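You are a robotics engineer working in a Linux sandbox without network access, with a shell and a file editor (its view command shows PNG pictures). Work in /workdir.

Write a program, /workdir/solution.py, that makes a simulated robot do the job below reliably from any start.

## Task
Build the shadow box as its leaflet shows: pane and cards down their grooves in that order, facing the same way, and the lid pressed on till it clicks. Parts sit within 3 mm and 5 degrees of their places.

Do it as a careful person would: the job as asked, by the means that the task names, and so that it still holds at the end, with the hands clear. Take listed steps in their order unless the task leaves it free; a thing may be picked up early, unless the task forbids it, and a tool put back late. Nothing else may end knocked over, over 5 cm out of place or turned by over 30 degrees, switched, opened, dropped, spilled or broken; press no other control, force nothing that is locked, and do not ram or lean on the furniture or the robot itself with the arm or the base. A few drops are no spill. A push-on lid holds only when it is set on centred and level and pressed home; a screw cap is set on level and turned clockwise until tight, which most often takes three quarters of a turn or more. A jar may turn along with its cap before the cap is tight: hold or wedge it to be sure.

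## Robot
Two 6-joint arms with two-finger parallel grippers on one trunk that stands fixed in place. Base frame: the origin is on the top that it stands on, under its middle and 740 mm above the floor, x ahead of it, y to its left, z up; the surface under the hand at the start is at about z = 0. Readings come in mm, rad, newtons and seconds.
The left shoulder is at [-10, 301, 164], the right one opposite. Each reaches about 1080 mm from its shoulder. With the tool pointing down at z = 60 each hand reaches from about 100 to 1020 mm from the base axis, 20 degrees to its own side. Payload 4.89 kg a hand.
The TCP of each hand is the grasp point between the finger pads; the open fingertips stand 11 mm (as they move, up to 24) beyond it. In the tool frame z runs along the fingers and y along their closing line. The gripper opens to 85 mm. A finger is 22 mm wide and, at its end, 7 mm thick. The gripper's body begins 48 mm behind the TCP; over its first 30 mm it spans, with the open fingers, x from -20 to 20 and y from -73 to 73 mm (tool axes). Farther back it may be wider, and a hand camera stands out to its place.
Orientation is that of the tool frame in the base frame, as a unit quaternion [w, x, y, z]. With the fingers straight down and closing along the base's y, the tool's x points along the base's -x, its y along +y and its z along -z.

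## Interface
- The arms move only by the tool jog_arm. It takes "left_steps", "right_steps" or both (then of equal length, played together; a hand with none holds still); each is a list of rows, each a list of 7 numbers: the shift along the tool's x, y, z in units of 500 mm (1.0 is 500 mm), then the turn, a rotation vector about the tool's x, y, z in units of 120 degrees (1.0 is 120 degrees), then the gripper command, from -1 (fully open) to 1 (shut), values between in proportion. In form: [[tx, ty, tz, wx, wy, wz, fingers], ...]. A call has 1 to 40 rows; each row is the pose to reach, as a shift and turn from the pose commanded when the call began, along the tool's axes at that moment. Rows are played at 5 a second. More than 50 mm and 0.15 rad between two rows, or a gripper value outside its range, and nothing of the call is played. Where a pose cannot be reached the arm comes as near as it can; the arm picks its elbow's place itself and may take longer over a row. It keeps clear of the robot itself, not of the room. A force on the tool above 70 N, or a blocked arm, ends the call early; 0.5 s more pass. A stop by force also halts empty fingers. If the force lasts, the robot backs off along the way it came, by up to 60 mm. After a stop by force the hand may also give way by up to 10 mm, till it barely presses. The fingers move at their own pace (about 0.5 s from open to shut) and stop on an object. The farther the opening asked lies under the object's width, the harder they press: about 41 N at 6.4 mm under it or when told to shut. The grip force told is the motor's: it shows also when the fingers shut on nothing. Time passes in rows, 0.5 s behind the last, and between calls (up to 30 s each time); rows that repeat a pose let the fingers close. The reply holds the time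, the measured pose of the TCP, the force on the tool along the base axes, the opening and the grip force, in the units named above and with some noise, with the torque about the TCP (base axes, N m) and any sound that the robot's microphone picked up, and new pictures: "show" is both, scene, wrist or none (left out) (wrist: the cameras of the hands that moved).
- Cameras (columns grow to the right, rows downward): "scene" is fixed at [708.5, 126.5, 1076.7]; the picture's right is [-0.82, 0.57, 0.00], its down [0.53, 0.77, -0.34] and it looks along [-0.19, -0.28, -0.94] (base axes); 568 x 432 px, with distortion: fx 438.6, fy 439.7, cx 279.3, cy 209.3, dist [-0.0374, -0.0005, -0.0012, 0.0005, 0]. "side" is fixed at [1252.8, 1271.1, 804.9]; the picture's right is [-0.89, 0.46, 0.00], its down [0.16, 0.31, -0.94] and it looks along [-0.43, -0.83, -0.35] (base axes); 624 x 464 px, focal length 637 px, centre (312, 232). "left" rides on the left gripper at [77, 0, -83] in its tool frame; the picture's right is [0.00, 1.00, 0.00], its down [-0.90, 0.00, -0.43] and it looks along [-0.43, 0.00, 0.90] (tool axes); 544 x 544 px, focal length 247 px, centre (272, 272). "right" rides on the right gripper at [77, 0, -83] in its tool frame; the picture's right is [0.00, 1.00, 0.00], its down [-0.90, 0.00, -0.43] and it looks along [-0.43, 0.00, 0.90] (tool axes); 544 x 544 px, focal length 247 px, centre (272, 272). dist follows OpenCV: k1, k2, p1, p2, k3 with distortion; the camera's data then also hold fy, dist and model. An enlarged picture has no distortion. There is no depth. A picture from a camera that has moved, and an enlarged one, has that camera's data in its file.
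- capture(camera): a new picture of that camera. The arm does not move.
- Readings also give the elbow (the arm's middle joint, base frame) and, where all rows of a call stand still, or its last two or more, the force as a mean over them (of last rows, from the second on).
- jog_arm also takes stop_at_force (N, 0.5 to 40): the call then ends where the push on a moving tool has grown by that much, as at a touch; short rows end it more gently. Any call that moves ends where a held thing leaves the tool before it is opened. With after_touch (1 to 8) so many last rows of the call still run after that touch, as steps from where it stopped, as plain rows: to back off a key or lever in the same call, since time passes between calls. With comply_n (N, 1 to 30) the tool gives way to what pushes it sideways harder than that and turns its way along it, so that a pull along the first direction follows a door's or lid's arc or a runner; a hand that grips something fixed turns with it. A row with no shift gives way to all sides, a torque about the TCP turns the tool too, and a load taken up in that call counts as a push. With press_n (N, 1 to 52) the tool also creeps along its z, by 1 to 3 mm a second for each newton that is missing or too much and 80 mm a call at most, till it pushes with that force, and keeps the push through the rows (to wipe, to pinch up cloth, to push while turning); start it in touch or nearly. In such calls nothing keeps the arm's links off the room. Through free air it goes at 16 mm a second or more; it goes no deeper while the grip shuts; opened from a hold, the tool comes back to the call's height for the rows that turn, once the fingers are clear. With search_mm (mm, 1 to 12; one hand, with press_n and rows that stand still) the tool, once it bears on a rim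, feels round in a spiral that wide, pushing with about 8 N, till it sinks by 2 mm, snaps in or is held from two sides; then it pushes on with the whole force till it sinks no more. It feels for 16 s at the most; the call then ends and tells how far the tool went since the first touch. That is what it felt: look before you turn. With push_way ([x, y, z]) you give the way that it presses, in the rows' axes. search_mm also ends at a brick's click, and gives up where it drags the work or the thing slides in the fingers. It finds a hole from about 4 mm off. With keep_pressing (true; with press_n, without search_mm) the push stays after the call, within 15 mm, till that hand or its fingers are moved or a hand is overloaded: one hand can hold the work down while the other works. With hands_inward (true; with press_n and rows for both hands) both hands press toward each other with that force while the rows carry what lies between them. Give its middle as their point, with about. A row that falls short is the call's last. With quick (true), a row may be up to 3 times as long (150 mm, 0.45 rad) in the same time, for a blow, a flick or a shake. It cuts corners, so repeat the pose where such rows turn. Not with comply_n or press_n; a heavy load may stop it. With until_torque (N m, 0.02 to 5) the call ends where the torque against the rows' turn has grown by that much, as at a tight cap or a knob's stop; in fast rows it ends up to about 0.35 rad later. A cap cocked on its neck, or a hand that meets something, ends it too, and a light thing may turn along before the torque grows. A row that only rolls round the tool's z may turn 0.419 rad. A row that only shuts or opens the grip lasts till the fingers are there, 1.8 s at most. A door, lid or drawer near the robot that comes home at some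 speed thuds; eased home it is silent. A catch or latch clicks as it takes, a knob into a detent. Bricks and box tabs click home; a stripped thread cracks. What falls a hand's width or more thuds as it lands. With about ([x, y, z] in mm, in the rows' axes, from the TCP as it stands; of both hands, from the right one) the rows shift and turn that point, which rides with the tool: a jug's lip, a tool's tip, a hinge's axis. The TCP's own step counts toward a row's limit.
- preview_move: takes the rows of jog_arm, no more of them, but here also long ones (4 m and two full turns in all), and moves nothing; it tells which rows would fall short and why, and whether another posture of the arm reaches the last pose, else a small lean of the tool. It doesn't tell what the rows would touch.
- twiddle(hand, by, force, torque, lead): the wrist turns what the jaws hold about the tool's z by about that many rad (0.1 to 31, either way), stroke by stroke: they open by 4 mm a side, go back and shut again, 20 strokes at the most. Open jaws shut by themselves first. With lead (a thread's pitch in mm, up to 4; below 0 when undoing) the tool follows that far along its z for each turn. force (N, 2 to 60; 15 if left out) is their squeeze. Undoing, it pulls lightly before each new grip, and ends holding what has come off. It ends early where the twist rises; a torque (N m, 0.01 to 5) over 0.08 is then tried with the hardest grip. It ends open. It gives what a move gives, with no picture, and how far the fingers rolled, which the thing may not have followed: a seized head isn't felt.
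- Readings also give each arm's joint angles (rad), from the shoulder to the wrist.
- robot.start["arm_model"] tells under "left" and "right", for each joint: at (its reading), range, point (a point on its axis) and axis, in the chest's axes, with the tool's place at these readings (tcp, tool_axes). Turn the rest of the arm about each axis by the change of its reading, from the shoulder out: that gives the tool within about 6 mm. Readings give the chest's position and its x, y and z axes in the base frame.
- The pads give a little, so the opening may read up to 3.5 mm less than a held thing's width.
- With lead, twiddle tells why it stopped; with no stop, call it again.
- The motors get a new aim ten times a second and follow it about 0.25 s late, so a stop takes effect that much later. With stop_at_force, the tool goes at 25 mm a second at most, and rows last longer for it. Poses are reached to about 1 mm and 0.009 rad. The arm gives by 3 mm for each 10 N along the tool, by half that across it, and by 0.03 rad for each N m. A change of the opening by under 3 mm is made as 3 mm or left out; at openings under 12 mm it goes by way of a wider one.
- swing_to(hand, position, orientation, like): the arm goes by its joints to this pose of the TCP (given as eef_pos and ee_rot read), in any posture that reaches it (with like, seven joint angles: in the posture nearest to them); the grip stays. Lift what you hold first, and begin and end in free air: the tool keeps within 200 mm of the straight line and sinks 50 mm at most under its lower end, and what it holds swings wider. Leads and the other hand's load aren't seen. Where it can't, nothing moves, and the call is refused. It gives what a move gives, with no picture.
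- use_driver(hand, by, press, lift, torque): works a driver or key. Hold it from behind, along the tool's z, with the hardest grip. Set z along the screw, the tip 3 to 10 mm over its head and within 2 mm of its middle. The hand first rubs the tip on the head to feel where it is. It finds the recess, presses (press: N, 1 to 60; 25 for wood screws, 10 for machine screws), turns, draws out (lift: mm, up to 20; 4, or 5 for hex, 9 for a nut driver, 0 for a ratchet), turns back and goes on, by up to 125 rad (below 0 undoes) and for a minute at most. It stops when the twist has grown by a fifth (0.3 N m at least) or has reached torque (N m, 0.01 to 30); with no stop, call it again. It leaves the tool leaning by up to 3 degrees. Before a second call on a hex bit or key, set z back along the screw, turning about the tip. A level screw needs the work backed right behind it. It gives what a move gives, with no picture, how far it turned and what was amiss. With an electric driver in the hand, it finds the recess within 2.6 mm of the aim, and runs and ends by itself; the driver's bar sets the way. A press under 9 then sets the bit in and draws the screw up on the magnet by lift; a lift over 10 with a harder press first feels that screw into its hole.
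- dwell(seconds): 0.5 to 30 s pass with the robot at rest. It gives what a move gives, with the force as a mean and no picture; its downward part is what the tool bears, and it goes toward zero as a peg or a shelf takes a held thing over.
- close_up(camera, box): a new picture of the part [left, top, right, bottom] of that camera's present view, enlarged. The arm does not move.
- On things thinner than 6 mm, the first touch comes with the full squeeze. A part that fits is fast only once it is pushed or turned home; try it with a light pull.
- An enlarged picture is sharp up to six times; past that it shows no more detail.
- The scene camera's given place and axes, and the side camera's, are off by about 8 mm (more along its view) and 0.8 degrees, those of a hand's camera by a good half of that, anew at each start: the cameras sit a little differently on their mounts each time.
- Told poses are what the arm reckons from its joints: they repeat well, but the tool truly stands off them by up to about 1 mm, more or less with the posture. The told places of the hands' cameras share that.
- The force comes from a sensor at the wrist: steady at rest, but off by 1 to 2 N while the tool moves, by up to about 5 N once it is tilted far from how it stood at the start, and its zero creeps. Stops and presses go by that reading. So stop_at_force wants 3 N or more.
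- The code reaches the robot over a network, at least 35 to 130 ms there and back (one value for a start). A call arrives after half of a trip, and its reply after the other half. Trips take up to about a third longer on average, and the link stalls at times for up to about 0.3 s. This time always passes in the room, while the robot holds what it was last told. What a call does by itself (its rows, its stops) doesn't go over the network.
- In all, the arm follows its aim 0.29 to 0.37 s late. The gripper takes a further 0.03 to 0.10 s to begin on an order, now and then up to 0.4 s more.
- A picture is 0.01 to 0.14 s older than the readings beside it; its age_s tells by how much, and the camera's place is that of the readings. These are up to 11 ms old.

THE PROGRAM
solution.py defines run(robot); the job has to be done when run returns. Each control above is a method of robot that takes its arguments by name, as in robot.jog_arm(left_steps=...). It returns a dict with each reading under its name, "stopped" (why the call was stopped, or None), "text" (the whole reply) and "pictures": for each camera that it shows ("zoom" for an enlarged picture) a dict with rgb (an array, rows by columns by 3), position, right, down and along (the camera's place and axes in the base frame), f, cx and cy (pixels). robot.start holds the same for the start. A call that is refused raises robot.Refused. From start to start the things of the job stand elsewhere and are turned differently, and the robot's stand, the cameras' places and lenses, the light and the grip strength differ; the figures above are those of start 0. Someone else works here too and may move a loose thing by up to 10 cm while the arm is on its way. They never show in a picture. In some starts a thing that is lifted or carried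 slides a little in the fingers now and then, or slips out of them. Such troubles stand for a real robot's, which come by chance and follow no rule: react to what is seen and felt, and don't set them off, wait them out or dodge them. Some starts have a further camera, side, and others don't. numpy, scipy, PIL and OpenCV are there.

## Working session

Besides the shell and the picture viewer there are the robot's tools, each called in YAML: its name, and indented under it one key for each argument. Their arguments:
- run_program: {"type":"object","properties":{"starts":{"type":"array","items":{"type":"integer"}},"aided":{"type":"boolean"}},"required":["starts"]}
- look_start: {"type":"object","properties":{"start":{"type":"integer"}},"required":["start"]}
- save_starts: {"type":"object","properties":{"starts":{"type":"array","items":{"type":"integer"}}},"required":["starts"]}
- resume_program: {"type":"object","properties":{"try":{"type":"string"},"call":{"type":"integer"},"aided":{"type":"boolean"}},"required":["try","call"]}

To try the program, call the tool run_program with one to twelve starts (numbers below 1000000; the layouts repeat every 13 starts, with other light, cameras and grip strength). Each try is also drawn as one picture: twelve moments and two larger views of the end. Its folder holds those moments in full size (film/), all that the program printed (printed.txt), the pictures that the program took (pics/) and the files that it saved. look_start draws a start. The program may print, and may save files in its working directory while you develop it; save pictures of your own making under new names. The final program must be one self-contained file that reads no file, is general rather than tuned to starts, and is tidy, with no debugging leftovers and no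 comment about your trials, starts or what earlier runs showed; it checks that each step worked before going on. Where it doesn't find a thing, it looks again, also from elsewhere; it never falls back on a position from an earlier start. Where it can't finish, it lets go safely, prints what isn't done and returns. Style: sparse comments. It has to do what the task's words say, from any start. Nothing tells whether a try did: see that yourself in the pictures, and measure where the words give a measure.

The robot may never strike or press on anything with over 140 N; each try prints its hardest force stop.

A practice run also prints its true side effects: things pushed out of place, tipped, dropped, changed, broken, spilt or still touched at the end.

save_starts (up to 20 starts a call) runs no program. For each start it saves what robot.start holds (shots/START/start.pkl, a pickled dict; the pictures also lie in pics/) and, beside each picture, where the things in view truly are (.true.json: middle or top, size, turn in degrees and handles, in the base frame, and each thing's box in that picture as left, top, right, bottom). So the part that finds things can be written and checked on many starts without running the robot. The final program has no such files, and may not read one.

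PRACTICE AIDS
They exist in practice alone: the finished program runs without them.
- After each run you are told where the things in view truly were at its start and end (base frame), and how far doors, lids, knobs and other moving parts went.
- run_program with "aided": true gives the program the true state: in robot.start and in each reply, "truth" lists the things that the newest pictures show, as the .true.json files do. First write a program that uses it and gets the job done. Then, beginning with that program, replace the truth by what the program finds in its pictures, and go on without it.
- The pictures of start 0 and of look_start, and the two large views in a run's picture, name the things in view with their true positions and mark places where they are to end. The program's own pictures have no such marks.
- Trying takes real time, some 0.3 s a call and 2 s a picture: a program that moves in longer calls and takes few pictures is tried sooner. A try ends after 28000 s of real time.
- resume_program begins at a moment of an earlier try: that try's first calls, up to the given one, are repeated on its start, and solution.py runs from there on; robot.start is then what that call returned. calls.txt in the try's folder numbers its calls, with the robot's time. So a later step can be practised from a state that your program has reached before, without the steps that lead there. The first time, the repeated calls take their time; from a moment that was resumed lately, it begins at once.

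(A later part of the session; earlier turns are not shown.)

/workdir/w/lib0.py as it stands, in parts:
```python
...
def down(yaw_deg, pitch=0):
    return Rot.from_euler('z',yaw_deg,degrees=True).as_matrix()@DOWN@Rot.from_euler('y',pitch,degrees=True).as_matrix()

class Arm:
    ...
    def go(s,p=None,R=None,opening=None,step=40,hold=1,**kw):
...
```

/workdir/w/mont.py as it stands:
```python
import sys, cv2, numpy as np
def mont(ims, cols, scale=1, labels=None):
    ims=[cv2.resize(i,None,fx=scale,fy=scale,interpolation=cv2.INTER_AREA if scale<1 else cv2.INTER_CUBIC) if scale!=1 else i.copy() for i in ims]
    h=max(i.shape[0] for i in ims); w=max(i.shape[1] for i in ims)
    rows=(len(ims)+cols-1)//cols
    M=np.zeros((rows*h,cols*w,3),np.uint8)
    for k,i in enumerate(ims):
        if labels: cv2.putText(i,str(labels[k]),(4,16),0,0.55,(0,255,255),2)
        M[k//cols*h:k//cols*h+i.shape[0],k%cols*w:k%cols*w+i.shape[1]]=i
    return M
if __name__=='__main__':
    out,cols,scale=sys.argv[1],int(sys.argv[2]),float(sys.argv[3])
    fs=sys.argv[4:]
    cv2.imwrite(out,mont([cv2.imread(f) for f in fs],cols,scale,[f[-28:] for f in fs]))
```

View /workdir/w/m.png

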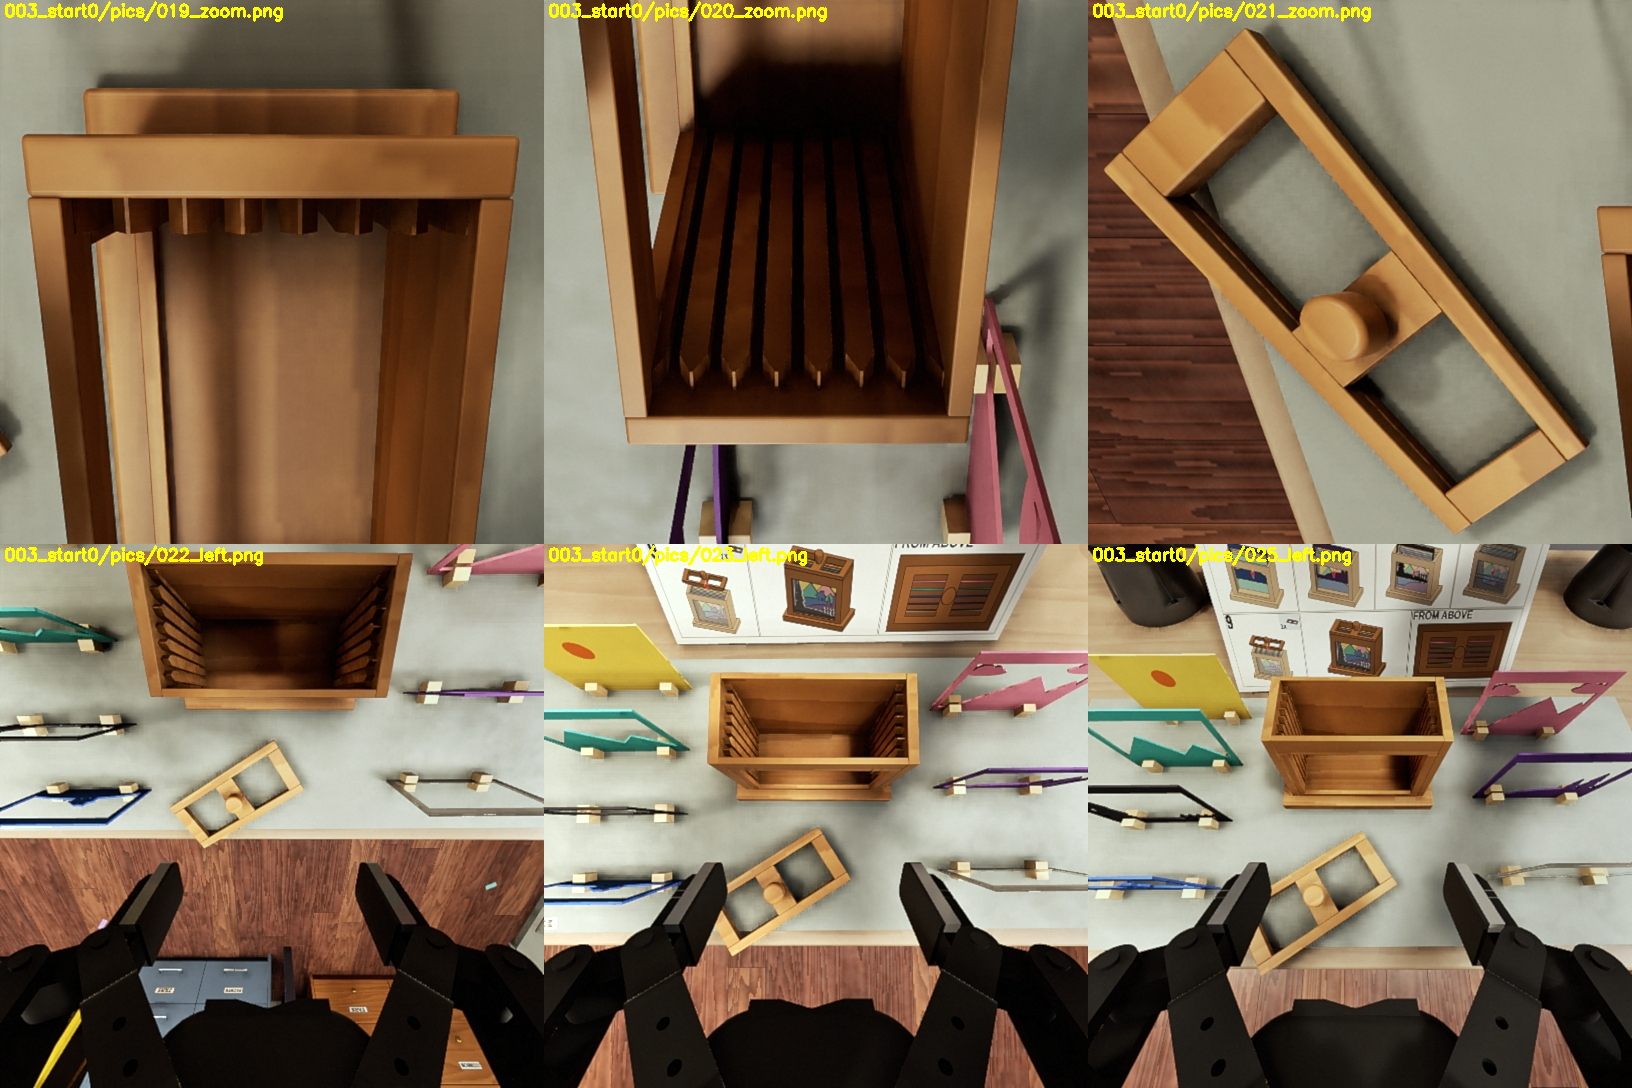

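View /workdir/w/m2.png

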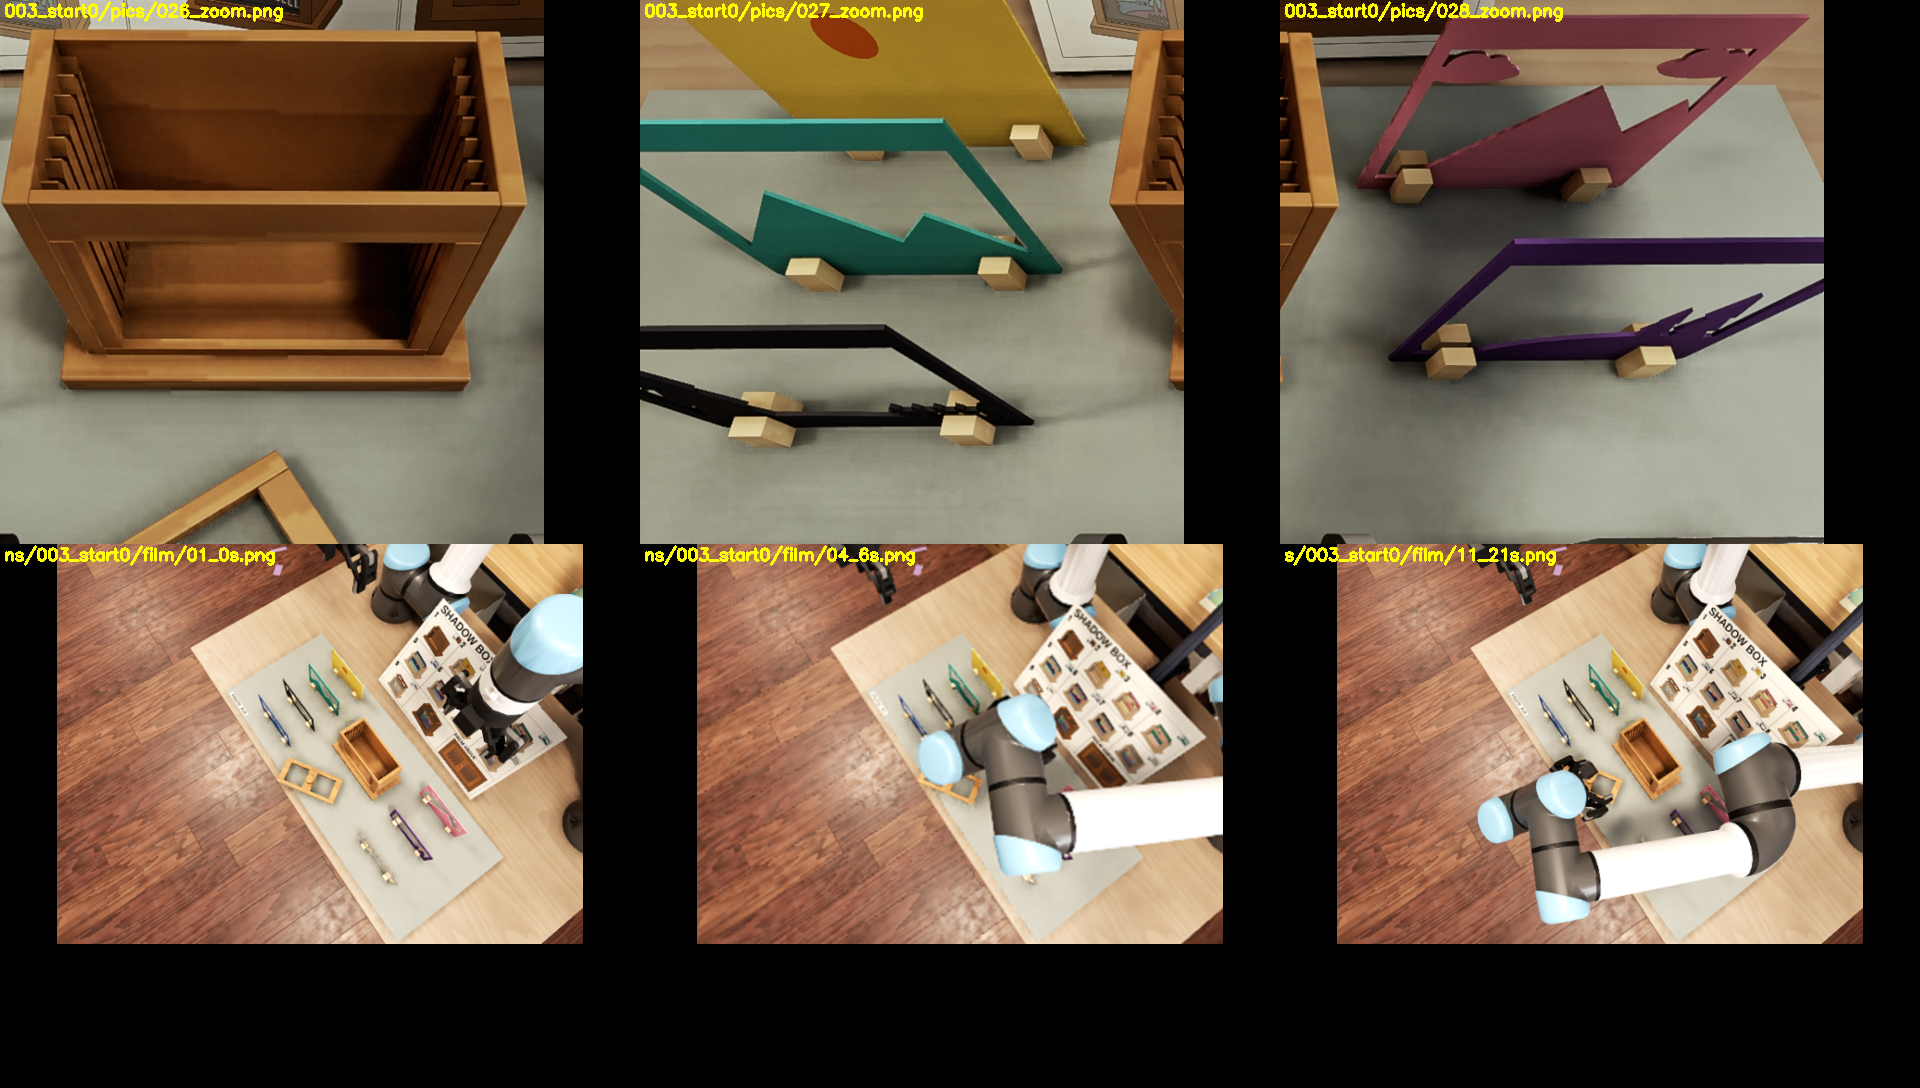

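```bash
cd /workdir; python3 -c "
import json,pickle,glob
for i in range(13):
    s=pickle.load(open(f'shots/{i}/start.pkl','rb'))
    T={}
    for f in glob.glob(f'shots/{i}/pics/*.true.json'):
        for o in json.load(open(f))['things']: T[o['name']]=o
    lf=T.get('shadow box leaflet')
    print(i, list(s['pictures']), 'frame',T['shadow box frame']['centre'][1], 'leaflet',lf and (lf['centre'],lf['yaw'],lf['size']), s['left_joint angles'][:4], s['right_joint angles'][:4], s['arm_model']['left']['point'][0], s['arm_model']['right']['point'][0])
"; python3 w/mont.py w/m.png 4 0.7 $(ls shots/*/pics/000_side.png)
```

```text
0 ['scene', 'right', 'left', 'side'] frame -50.0 leaflet ([174.0, -22.0, 133.0], 88.0, [420.0, 193.0, 265.0]) [0.536, -0.063, 0.0, 1.381] [0.009, -0.33, 0.0, 1.494] [60.0, 420.0, 0.0] [60.0, -420.0, 0.0]
1 ['scene', 'right', 'left', 'side'] frame -50.0 leaflet ([183.0, -120.0, 133.0], 89.0, [420.0, 193.0, 265.0]) [0.37, -0.012, 0.0, 1.391] [0.082, -0.33, 0.0, 1.77] [60.0, 420.0, 0.0] [60.0, -420.0, 0.0]
2 ['scene', 'right', 'left', 'side'] frame -100.0 leaflet None [0.497, 0.136, 0.0, 1.232] [0.133, -0.447, 0.0, 1.484] [60.0, 420.0, 0.0] [60.0, -420.0, 0.0]
3 ['scene', 'right', 'left', 'side'] frame 100.0 leaflet ([178.0, -7.0, 133.0], 93.0, [420.0, 193.0, 265.0]) [-0.075, -0.216, 0.0, 1.623] [0.442, 0.056, 0.0, 1.442] [60.0, 420.0, 0.0] [60.0, -420.0, 0.0]
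4 ['scene', 'right', 'left', 'side'] frame 50.0 leaflet None [0.08, -0.07, 0.0, 1.429] [0.377, -0.223, 0.0, 1.417] [60.0, 420.0, 0.0] [60.0, -420.0, 0.0]
5 ['scene', 'right', 'left', 'side'] frame 100.0 leaflet None [0.19, -0.162, 0.0, 1.361] [0.436, -0.162, 0.0, 1.384] [60.0, 420.0, 0.0] [60.0, -420.0, 0.0]
6 ['scene', 'right', 'left', 'side'] frame 0.0 leaflet None [0.243, -0.147, 0.0, 1.492] [0.112, -0.237, 0.0, 1.419] [60.0, 420.0, 0.0] [60.0, -420.0, 0.0]
7 ['scene', 'right', 'left', 'side'] frame -50.0 leaflet None [0.581, 0.03, 0.0, 1.171] [-0.005, -0.136, 0.0, 1.442] [60.0, 420.0, 0.0] [60.0, -420.0, 0.0]
8 ['scene', 'right', 'left', 'side'] frame 50.0 leaflet None [0.023, -0.12, 0.0, 1.473] [0.168, 0.007, 0.0, 1.428] [60.0, 420.0, 0.0] [60.0, -420.0, 0.0]
9 ['scene', 'right', 'left', 'side'] frame 0.0 leaflet None [0.258, -0.112, 0.0, 1.388] [0.08, -0.258, 0.0, 1.41] [60.0, 420.0, 0.0] [60.0, -420.0, 0.0]
10 ['scene', 'right', 'left', 'side'] frame 100.0 leaflet None [-0.052, -0.187, 0.0, 1.529] [0.319, -0.059, 0.0, 1.393] [60.0, 420.0, 0.0] [60.0, -420.0, 0.0]
11 ['scene', 'right', 'left', 'side'] frame 50.0 leaflet ([189.0, -56.0, 133.0], 90.0, [420.0, 193.0, 265.0]) [0.031, -0.119, 0.0, 1.508] [0.325, -0.059, 0.0, 1.412] [60.0, 420.0, 0.0] [60.0, -420.0, 0.0]
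12 ['scene', 'right', 'left', 'side'] frame -100.0 leaflet ([175.0, -77.0, 133.0], 90.0, [420.0, 193.0, 265.0]) [0.585, 0.033, 0.0, 1.171] [-0.077, -0.45, 0.0, 1.731] [60.0, 420.0, 0.0] [60.0, -420.0, 0.0]
```

View /workdir/w/m.png

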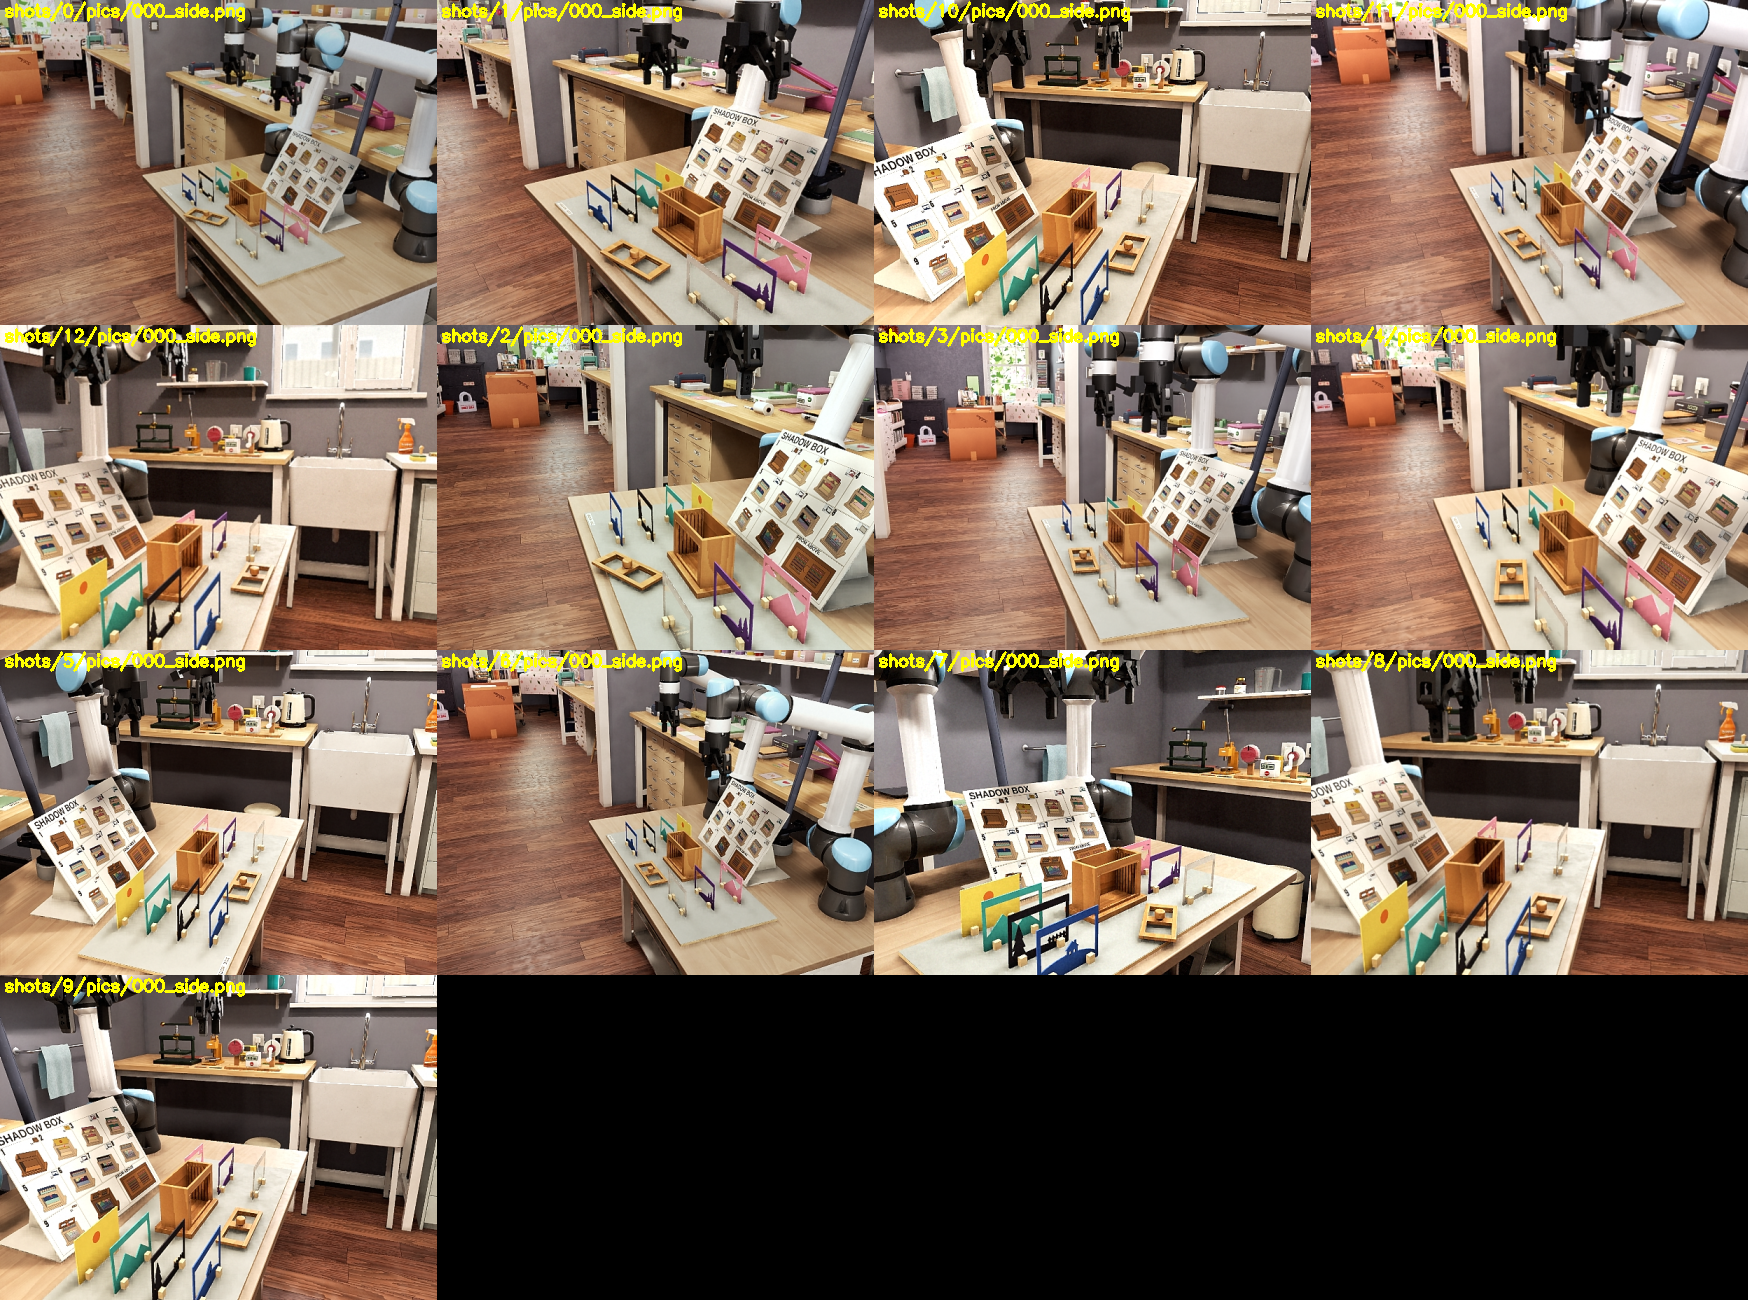

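```bash
cd /workdir; cat w/lib0.py > solution.py; cat >> solution.py <<'E'

import pickle
LOG=[]
def run(robot):
    L=Arm(robot,'left'); Rr=Arm(robot,'right')
    def snap(tag,box=None):
        r=robot.capture(camera='left') if box is None else robot.close_up(camera='left',box=box)
        pic=list(r['pictures'].values())[0]
        LOG.append(dict(tag=tag,pic=pic,p=L.last['left_eef_pos'],q=L.last['left_ee_rot'],keys=list(r.keys()),text=r['text']))
    def aim(tag,P,half):
        c=LOG[-1]['pic'] if LOG[-1]['pic']['f']<250 else [l for l in LOG if l['pic']['f']<250][-1]['pic']
        d=np.array(P)-c['position']; z=d@c['along']
        u=c['cx']+c['f']*(d@c['right'])/z; v=c['cy']+c['f']*(d@c['down'])/z
        u=int(np.clip(u,half,544-half)); v=int(np.clip(v,half,544-half))
        snap(tag,[u-half,v-half,u+half,v+half])
    F=[445,-50,130]
    robot.close_up(camera='side',box=[330,150,560,360])
    for yaw,p,pitch in [(0,[500,-50,200],0),(90,[445,-30,190],0),(-90,[445,-70,190],0),(-90,[445,-50,270],0),(-45,[460,-60,200],25),(0,[520,-50,200],40),(45,[470,-30,200],25)]:
        L.go(p,down(yaw,pitch),hold=2); snap('full'); aim('frame',F,125)
    L.go([620,-54,150],down(0,0),hold=2); snap('full'); aim('lid',[601,-54,25],110)
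    L.go([680,-54,100],down(0,60),hold=2); snap('full'); aim('lid',[601,-54,25],110)
    L.go([600,100,300],down(0,0))
    L.go([330,250,330],down(-90,35),hold=2); snap('full')
    L.go([200,330,300],down(-90,-20),hold=2); snap('full')
    pickle.dump(LOG,open('log.pkl','wb'))
    print(LOG[0]['keys'],LOG[0]['text'],LOG[1]['keys'])
E

```

```text
(no output)
```

run_program:
  starts: [1]
  aided: true

```text
start 1: the program ran to its end; ended at 40 s after 33 calls; force stops 0; side effects: none; picture: runs/004_start1/film.png
truly, at the start (base frame, mm): shadow box frame middle [445.0, -50.0, 70.0], turned 90.0 degrees; white rimmed pane middle [571.0, 170.0, 59.0], turned 90.0 degrees; black scenery card middle [501.0, -270.0, 59.0], turned 90.0 degrees; purple scenery card middle [472.0, 170.0, 59.0], turned 90.0 degrees; blue scenery card middle [580.0, -270.0, 59.0], turned 90.0 degrees; teal scenery card middle [420.0, -270.0, 59.0], turned 90.0 degrees; pink scenery card middle [370.0, 170.0, 59.0], turned 90.0 degrees; yellow scenery card middle [341.0, -270.0, 59.0], turned 90.0 degrees; shadow box lid middle [601.0, -54.0, 26.0], turned -76.0 degrees; shadow box leaflet middle [183.0, -120.0, 133.0], turned 89.0 degrees; shadow box board middle [470.0, -50.0, 13.0], turned 90.0 degrees
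truly, at the end (base frame, mm): shadow box frame middle [445.0, -50.0, 70.0], turned 90.0 degrees; white rimmed pane middle [571.0, 170.0, 59.0], turned 90.0 degrees; black scenery card middle [501.0, -270.0, 59.0], turned 90.0 degrees; purple scenery card middle [472.0, 170.0, 59.0], turned 90.0 degrees; blue scenery card middle [580.0, -270.0, 59.0], turned 90.0 degrees; teal scenery card middle [420.0, -270.0, 59.0], turned 90.0 degrees; pink scenery card middle [370.0, 170.0, 59.0], turned 90.0 degrees; yellow scenery card middle [341.0, -270.0, 59.0], turned 90.0 degrees; shadow box lid middle [601.0, -54.0, 26.0], turned -76.0 degrees; shadow box leaflet middle [183.0, -120.0, 133.0], turned 89.0 degrees; shadow box board middle [470.0, -50.0, 13.0], turned 90.0 degrees
['stopped', 'text', 'taken', 'truth', 'pictures'] taken ['stopped', 'text', '2.18 times; it has an f, cx and cy of its own', 'truth', 'pictures']
```

```bash
cd /workdir; ls runs/004_start1; R=runs/004_start1/pics; Z=($(ls $R/*zoom.png)); F=($(ls $R/*left.png)); python3 w/mont.py w/m.png 3 1 ${Z[0]} ${Z[8]} ${Z[9]} ${F[-2]} ${F[-1]} ${Z[5]}
```

```text
calls.txt
film
film.png
log.pkl
pics
printed.txt
solution.py
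```

View /workdir/w/m.png

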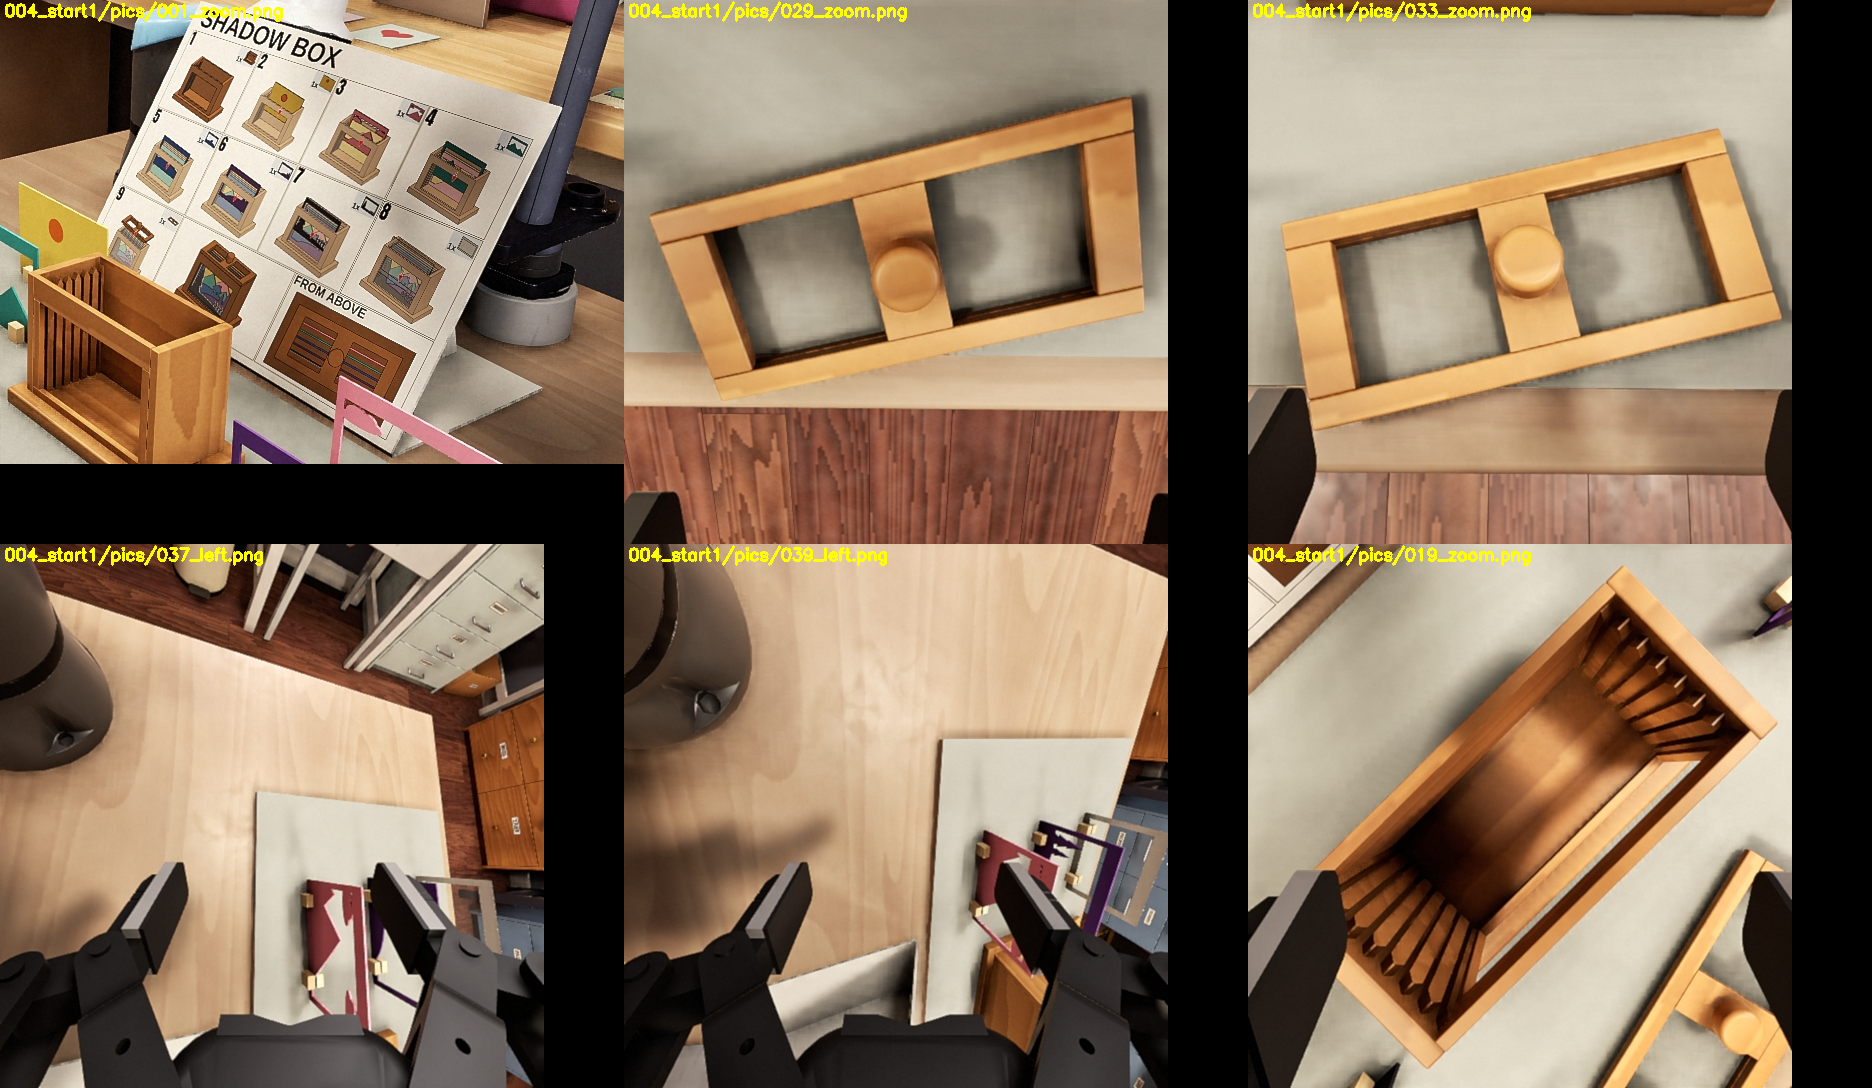

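```bash
cd /workdir; cat > w/geo.py <<'E'
import numpy as np, cv2, pickle, json, glob
from scipy.spatial.transform import Rotation as Rot
def quat_R(q): return Rot.from_quat([q[1], q[2], q[3], q[0]]).as_matrix()
def axes(c): return np.array([c['right'],c['down'],c['along']],float)
def proj(c,P):
    d=(np.asarray(P,float)-c['position'])@axes(c).T
    x=d[...,0]/d[...,2]; y=d[...,1]/d[...,2]
    if 'dist' in c:
        k1,k2,p1,p2,k3=c['dist']; r2=x*x+y*y; g=1+k1*r2+k2*r2*r2+k3*r2**3
        x,y=x*g+2*p1*x*y+p2*(r2+2*x*x), y*g+p1*(r2+2*y*y)+2*p2*x*y
    return np.stack([c['cx']+c['f']*x,c['cy']+c.get('fy',c['f'])*y],-1)
def ray(c,uv):
    uv=np.asarray(uv,float)
    d=np.stack([(uv[...,0]-c['cx'])/c['f'],(uv[...,1]-c['cy'])/c.get('fy',c['f']),np.ones(uv.shape[:-1])],-1)
    return d@axes(c)
def hit(c,uv,val,ax=2):
    d=ray(c,uv); t=(val-c['position'][ax])/d[...,ax]
    return c['position']+d*t[...,None]
def rect(c,O,U,V,nu,nv):
    g=np.asarray(O,float)+np.arange(nu)[None,:,None]*np.asarray(U,float)+np.arange(nv)[:,None,None]*np.asarray(V,float)
    uv=proj(c,g).astype(np.float32)
    return cv2.remap(c['rgb'],uv[...,0],uv[...,1],cv2.INTER_LINEAR)
def loadpic(f):
    c=json.load(open(f[:-4]+'.json'))
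    for k in ('position','right','down','along'): c[k]=np.array(c[k],float)
    c['rgb']=cv2.imread(f)[...,::-1].copy(); return c
def start(i): return pickle.load(open(f'/workdir/shots/{i}/start.pkl','rb'))
def truth(i):
    T={}
    for f in glob.glob(f'/workdir/shots/{i}/pics/*.true.json'):
        for o in json.load(open(f))['things']: T[o['name']]=o
    return T
def save(f,rgb): cv2.imwrite(f,np.ascontiguousarray(rgb[...,::-1]))
E
cat > w/t1.py <<'E'
import sys; sys.path.insert(0,'w')
from geo import *; from mont import mont
c=loadpic('runs/002_start0/pics/006_left.png')
for uv in [(94,95),(443,91),(163,290),(382,287)]:
    for z in ([0,3,6] if uv[1]>200 else [255,260,265]): print(uv,hit(c,uv,z).round(1))
L=pickle.load(open('runs/004_start1/log.pkl','rb'))
for l in L:
    c=l['pic']; R=quat_R(l['q']); print(l['tag'],(R.T@(c['position']-l['p'])).round(2), Rot.from_matrix(R.T@axes(c).T).as_rotvec(degrees=True).round(2), c['f'],c['cx'],c['cy'],c['rgb'].shape)
E
python3 w/t1.py
```

```text
(94, 95) [ 117.9 -243.   255. ]
(94, 95) [ 126.7 -237.1  260. ]
(94, 95) [ 135.4 -231.2  265. ]
(443, 91) [112.1 191.6 255. ]
(443, 91) [121.  185.9 260. ]
(443, 91) [129.9 180.2 265. ]
(163, 290) [ 280.8 -230.5    0. ]
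(163, 290) [ 281.9 -229.1    3. ]
(163, 290) [ 283.  -227.7    6. ]
(382, 287) [275.7 187.5   0. ]
(382, 287) [276.9 186.1   3. ]
(382, 287) [278.  184.6   6. ]
full [ 78.5   -0.56 -83.4 ] [-20.07 -20.04  88.33] 247.4 272.0 272.0 (544, 544, 3)
frame [ 78.5   -0.56 -83.4 ] [-20.07 -20.04  88.34] 538.4 272.0 437.4 (544, 544, 3)
full [ 77.6    1.24 -83.3 ] [-19.95 -20.06  88.21] 247.4 272.0 272.0 (544, 544, 3)
frame [ 77.6    1.24 -83.3 ] [-19.95 -20.06  88.22] 538.4 278.5 309.0 (544, 544, 3)
full [ 76.2   -1.65 -83.4 ] [-20.02 -19.88  88.23] 247.4 272.0 272.0 (544, 544, 3)
frame [ 76.2   -1.65 -83.4 ] [-20.02 -19.88  88.22] 538.4 267.6 311.2 (544, 544, 3)
full [ 75.8   -1.44 -83.3 ] [-19.99 -19.91  88.36] 247.4 272.0 272.0 (544, 544, 3)
frame [ 75.8   -1.44 -83.3 ] [-19.99 -19.91  88.36] 538.4 267.6 335.1 (544, 544, 3)
full [ 77.24  -1.89 -83.25] [-20.13 -19.97  88.28] 247.4 272.0 272.0 (544, 544, 3)
frame [ 77.24  -1.89 -83.25] [-20.12 -19.97  88.29] 538.4 280.7 226.3 (544, 544, 3)
full [ 78.23  -0.51 -82.41] [-20.04 -19.99  88.36] 247.4 272.0 272.0 (544, 544, 3)
frame [ 78.23  -0.51 -82.41] [-20.04 -19.98  88.37] 538.4 272.0 328.6 (544, 544, 3)
full [ 78.31   0.15 -82.52] [-19.98 -20.1   88.33] 247.4 272.0 272.0 (544, 544, 3)
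frame [ 78.31   0.15 -82.52] [-19.97 -20.1   88.34] 538.4 263.3 265.5 (544, 544, 3)
full [ 78.2   -0.72 -83.3 ] [-20.1  -19.94  88.37] 247.4 272.0 272.0 (544, 544, 3)
lid [ 78.2   -0.72 -83.4 ] [-20.1  -19.94  88.37] 611.8 272.0 378.3 (544, 544, 3)
full [ 78.31  -0.62 -82.64] [-20.08 -20.    88.32] 247.4 272.0 272.0 (544, 544, 3)
lid [ 78.31  -0.62 -82.64] [-20.09 -20.    88.32] 611.8 274.5 274.5 (544, 544, 3)
full [ 76.43  -0.98 -84.36] [-19.85 -19.96  88.23] 247.4 272.0 272.0 (544, 544, 3)
full [ 76.04  -1.46 -83.88] [-20.01 -19.86  88.32] 247.4 272.0 272.0 (544, 544, 3)
```

```bash
cd /workdir; cat > w/t2.py <<'E'
import sys; sys.path.insert(0,'w')
from geo import *; from mont import mont
from scipy.optimize import least_squares
from scipy.ndimage import map_coordinates, gaussian_filter1d
L=pickle.load(open('runs/004_start1/log.pkl','rb'))
V=[l for l in L if l['tag']=='frame']
def corr(c,m):
    A=axes(c); c=dict(c); c['position']=c['position']+A.T@m[:3]
    A=Rot.from_rotvec(m[3:6]).as_matrix().T@A; c['right'],c['down'],c['along']=A; return c
def rim(f,a=36,b=80):
    R=Rot.from_euler('z',f[3]).as_matrix()
    return np.array([[a,-b,0],[a,b,0],[-a,b,0],[-a,-b,0]])@R.T+f[:3]
def feat(rgb):
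    x=rgb.astype(np.float32); return np.log((x[...,0]+8)/(x[...,2]+8))
def edges(c,F,P,Q,w):
    a,b=proj(c,[P,Q]); t=np.linspace(.06,.94,30)[:,None]; p=a+(b-a)*t
    d=(b-a)/np.linalg.norm(b-a); n=np.array([d[1],-d[0]])
    s=np.arange(-w,w+.1,.5); g=p[:,None]+s[None,:,None]*n
    pr=np.mean([map_coordinates(F,[g[...,1]+k*d[1]-.5,g[...,0]+k*d[0]-.5],order=1,mode='nearest') for k in(-2,-1,0,1,2)],0)
    gr=gaussian_filter1d(pr,2,axis=1,order=1)
    return p,n,s,gr
x=np.array([0,0,0,0,0,0,445,-50,130,0,36,80.])
for w in (25,10,4):
    obs=[]
    for l in V:
        c=corr(l['pic'],x[:6]); F=feat(c['rgb']); C=rim(x[6:10],*x[10:]); mid=proj(c,x[6:9])
        for k in range(4):
            P,Q=C[k],C[(k+1)%4]; out=(P+Q)/2-x[6:9]
            if (c['position']-(P+Q)/2)@out>0: continue
            p,n,s,gr=edges(c,F,P,Q,w); sg=np.sign((p[15]-mid)@n)
            j=np.argmax(-sg*gr,1); ok=(-sg*gr).max(1)>0.02
            obs.append((l,k,(p+s[j][:,None]*n)[ok]))
    def res(x,per=False):
        r=[]
        C=rim(x[6:10],*x[10:])
        for l,k,pts in obs:
            a,b=proj(corr(l['pic'],x[:6]),[C[k],C[(k+1)%4]]); d=(b-a)/np.linalg.norm(b-a)
            r.append((pts-a)@[d[1],-d[0]])
        if per: return r
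        return np.concatenate(r+[x[:3]/10,x[3:6]/.03])
    x=least_squares(res,x,loss='soft_l1',f_scale=.5,x_scale=[1,1,1,.01,.01,.01,1,1,1,.01,1,1]).x
    print(x[:3].round(2),np.degrees(x[3:6]).round(2),x[6:9].round(2),np.degrees(x[9]).round(2),x[10:].round(2))
print([ (round(float(np.median(r)),2),len(r)) for r in res(x,True)])
np.save('w/cal4.npy',x)
ims=[]
for l in V:
    c=corr(l['pic'],x[:6]); im=c['rgb'][...,::-1].copy()
    cv2.polylines(im,[((proj(c,rim(x[6:10],*x[10:]))-.5)*16).astype(np.int32)],True,(255,0,0),1,cv2.LINE_AA,4); ims.append(im)
cv2.imwrite('w/m.png',mont(ims,4,0.8))
E
python3 w/t2.py
```

```text
[1.34 4.36 8.9 ] [ 1.18 -0.79 -1.56] [443.55 -50.51 129.4 ] 1.26 [32.5  70.54]
[ 2.39  4.52 11.12] [ 1.39 -1.08 -1.92] [443.39 -50.4  128.94] 1.06 [32.47 69.48]
[ 0.89  5.45 10.23] [ 1.47 -0.57 -1.61] [443.35 -49.99 131.87] 0.89 [32.18 68.7 ]
[(-0.54, 30), (-0.16, 8), (-1.29, 30), (-0.89, 21), (0.3, 30), (4.02, 30), (-0.09, 30), (nan, 0), (-0.06, 30), (nan, 0), (0.5, 30), (-0.61, 29), (1.17, 12), (0.38, 30), (nan, 0), (-0.58, 30), (1.43, 30), (-0.77, 30), (-0.79, 29), (-0.37, 2), (-1.61, 30), (nan, 0), (0.94, 30), (-3.19, 26), (0.54, 30), (4.76, 30), (1.3, 30)]
numpy/_core/fromnumeric.py:3860: RuntimeWarning: Mean of empty slice.
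  return _methods._mean(a, axis=axis, dtype=dtype,
numpy/_core/_methods.py:144: RuntimeWarning: invalid value encountered in scalar divide
  ret = ret.dtype.type(ret / rcount)
```

View /workdir/w/m.png

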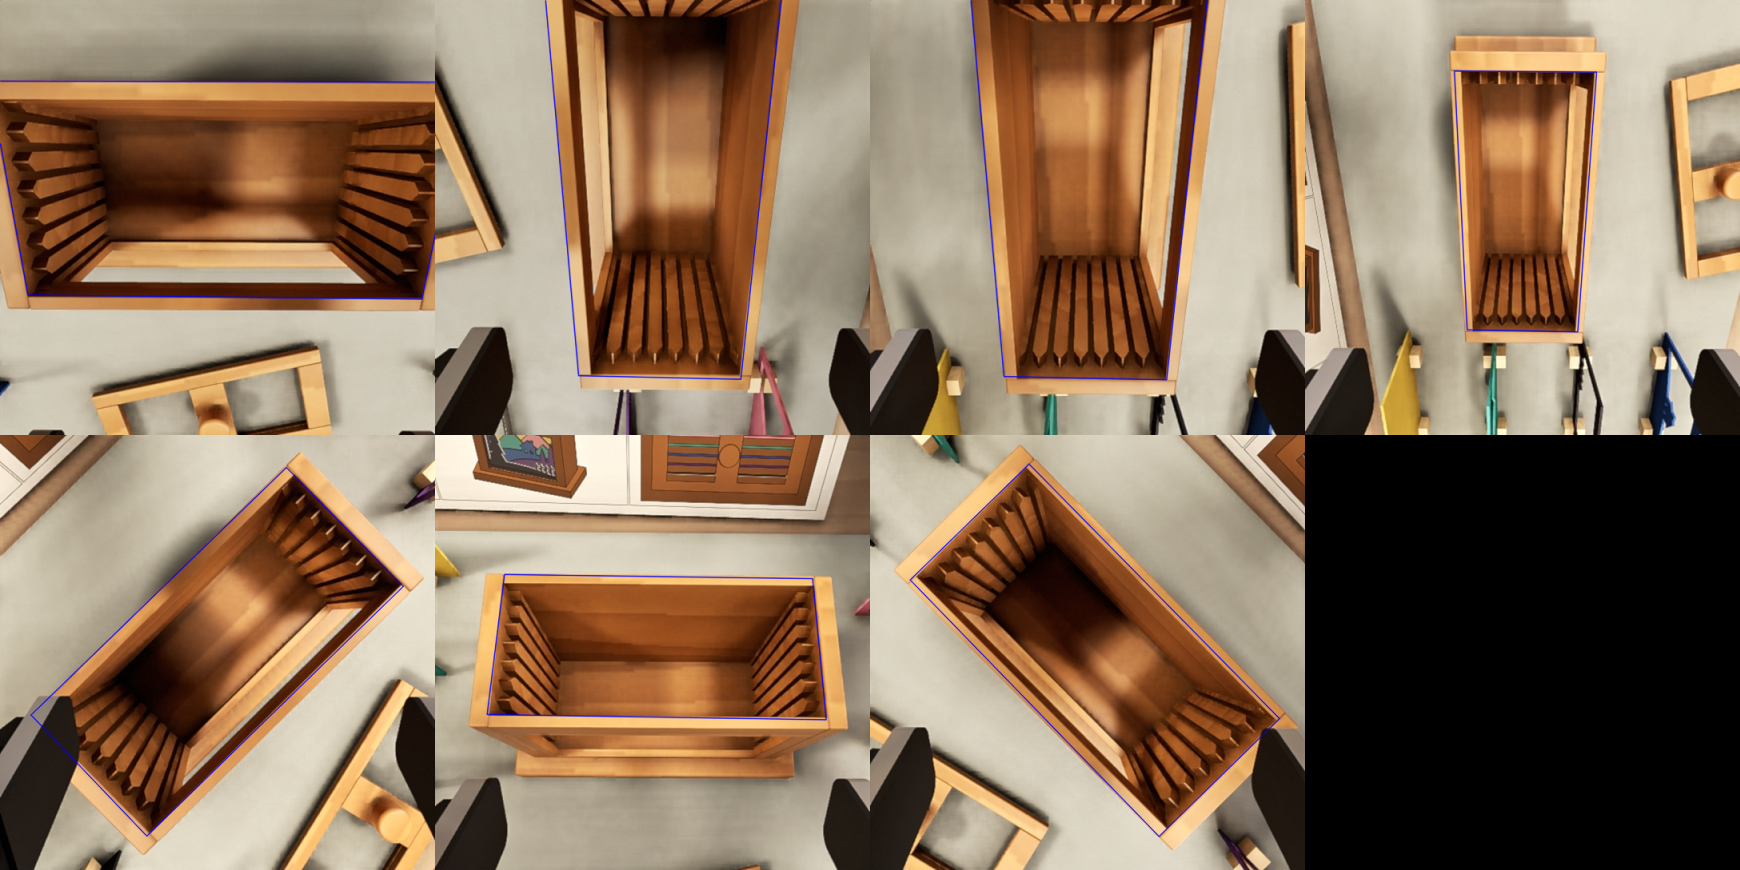

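```bash
cd /workdir; sed -i 's|x=rgb.astype(np.float32); return np.log((x\[...,0\]+8)/(x\[...,2\]+8))|x=rgb.astype(np.float32); return np.clip(np.log((x[...,0]+8)/(x[...,2]+8)),.1,.5)|' w/t2.py; sed -i 's|for w in (25,10,4)|for w in (25,10,5,4)|' w/t2.py; python3 w/t2.py 2>/dev/null; python3 -c "
import sys; sys.path.insert(0,'w')
from geo import *
L=pickle.load(open('runs/004_start1/log.pkl','rb'))
c=[l for l in L if l['tag']=='frame'][3]['pic']['rgb']
print(c[80,215:250]); print(c[200,205:240])
"
```

```text
[-4.48  0.72  4.82] [ 0.15  0.39 -0.66] [443.3  -51.07 129.02] 0.4 [36.35 80.57]
[-4.34  1.37  4.94] [ 0.34  0.35 -0.66] [443.32 -51.22 129.71] 0.38 [36.17 79.96]
[-4.37  1.42  4.88] [ 0.35  0.36 -0.62] [443.33 -51.21 129.69] 0.36 [36.19 80.  ]
[-4.39  1.42  4.9 ] [ 0.35  0.37 -0.62] [443.33 -51.21 129.68] 0.35 [36.19 80.  ]
[(0.01, 30), (nan, 0), (0.04, 30), (-0.47, 4), (0.02, 29), (0.02, 30), (0.5, 28), (nan, 0), (0.02, 29), (nan, 0), (0.01, 29), (-0.0, 30), (-0.0, 30), (-0.47, 1), (-0.48, 30), (-0.01, 24), (0.03, 30), (0.52, 30), (-0.0, 27), (0.01, 18), (-1.99, 30), (-0.01, 30), (0.51, 30), (0.02, 30), (-0.47, 19), (0.0, 30), (-0.0, 30)]
[[246 194 119]
 [246 195 120]
 [247 196 121]
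 [247 196 122]
 [249 199 125]
 [250 200 126]
 [250 200 126]
 [249 200 125]
 [248 198 123]
 [247 196 121]
 [245 193 118]
 [242 189 115]
 [240 186 112]
 [239 183 109]
 [240 184 111]
 [241 186 114]
 [242 188 114]
 [242 188 115]
 [244 190 117]
 [245 193 119]
 [244 193 119]
 [244 192 119]
 [246 194 121]
 [247 197 123]
 [247 197 124]
 [249 198 125]
 [249 199 127]
 [250 200 128]
 [252 202 129]
 [252 203 131]
 [253 204 131]
 [254 205 133]
 [253 204 133]
 [253 205 133]
 [253 207 134]]
[[185 106  49]
 [189 109  51]
 [191 112  53]
 [189 110  52]
 [180 101  45]
 [180  99  44]
 [183 102  47]
 [184 104  49]
 [184 104  49]
 [182 103  47]
 [183 105  48]
 [178 102  47]
 [165  90  38]
 [159  86  36]
 [163  89  41]
 [157  86  39]
 [161  93  49]
 [171 107  64]
 [170 109  66]
 [171 109  66]
 [171 109  67]
 [171 110  67]
 [171 110  67]
 [171 108  65]
 [176 113  68]
 [185 122  74]
 [196 133  80]
 [203 142  85]
 [205 143  85]
 [203 142  84]
 [204 141  83]
 [204 141  84]
 [206 144  85]
 [208 146  87]
 [208 147  87]]
```

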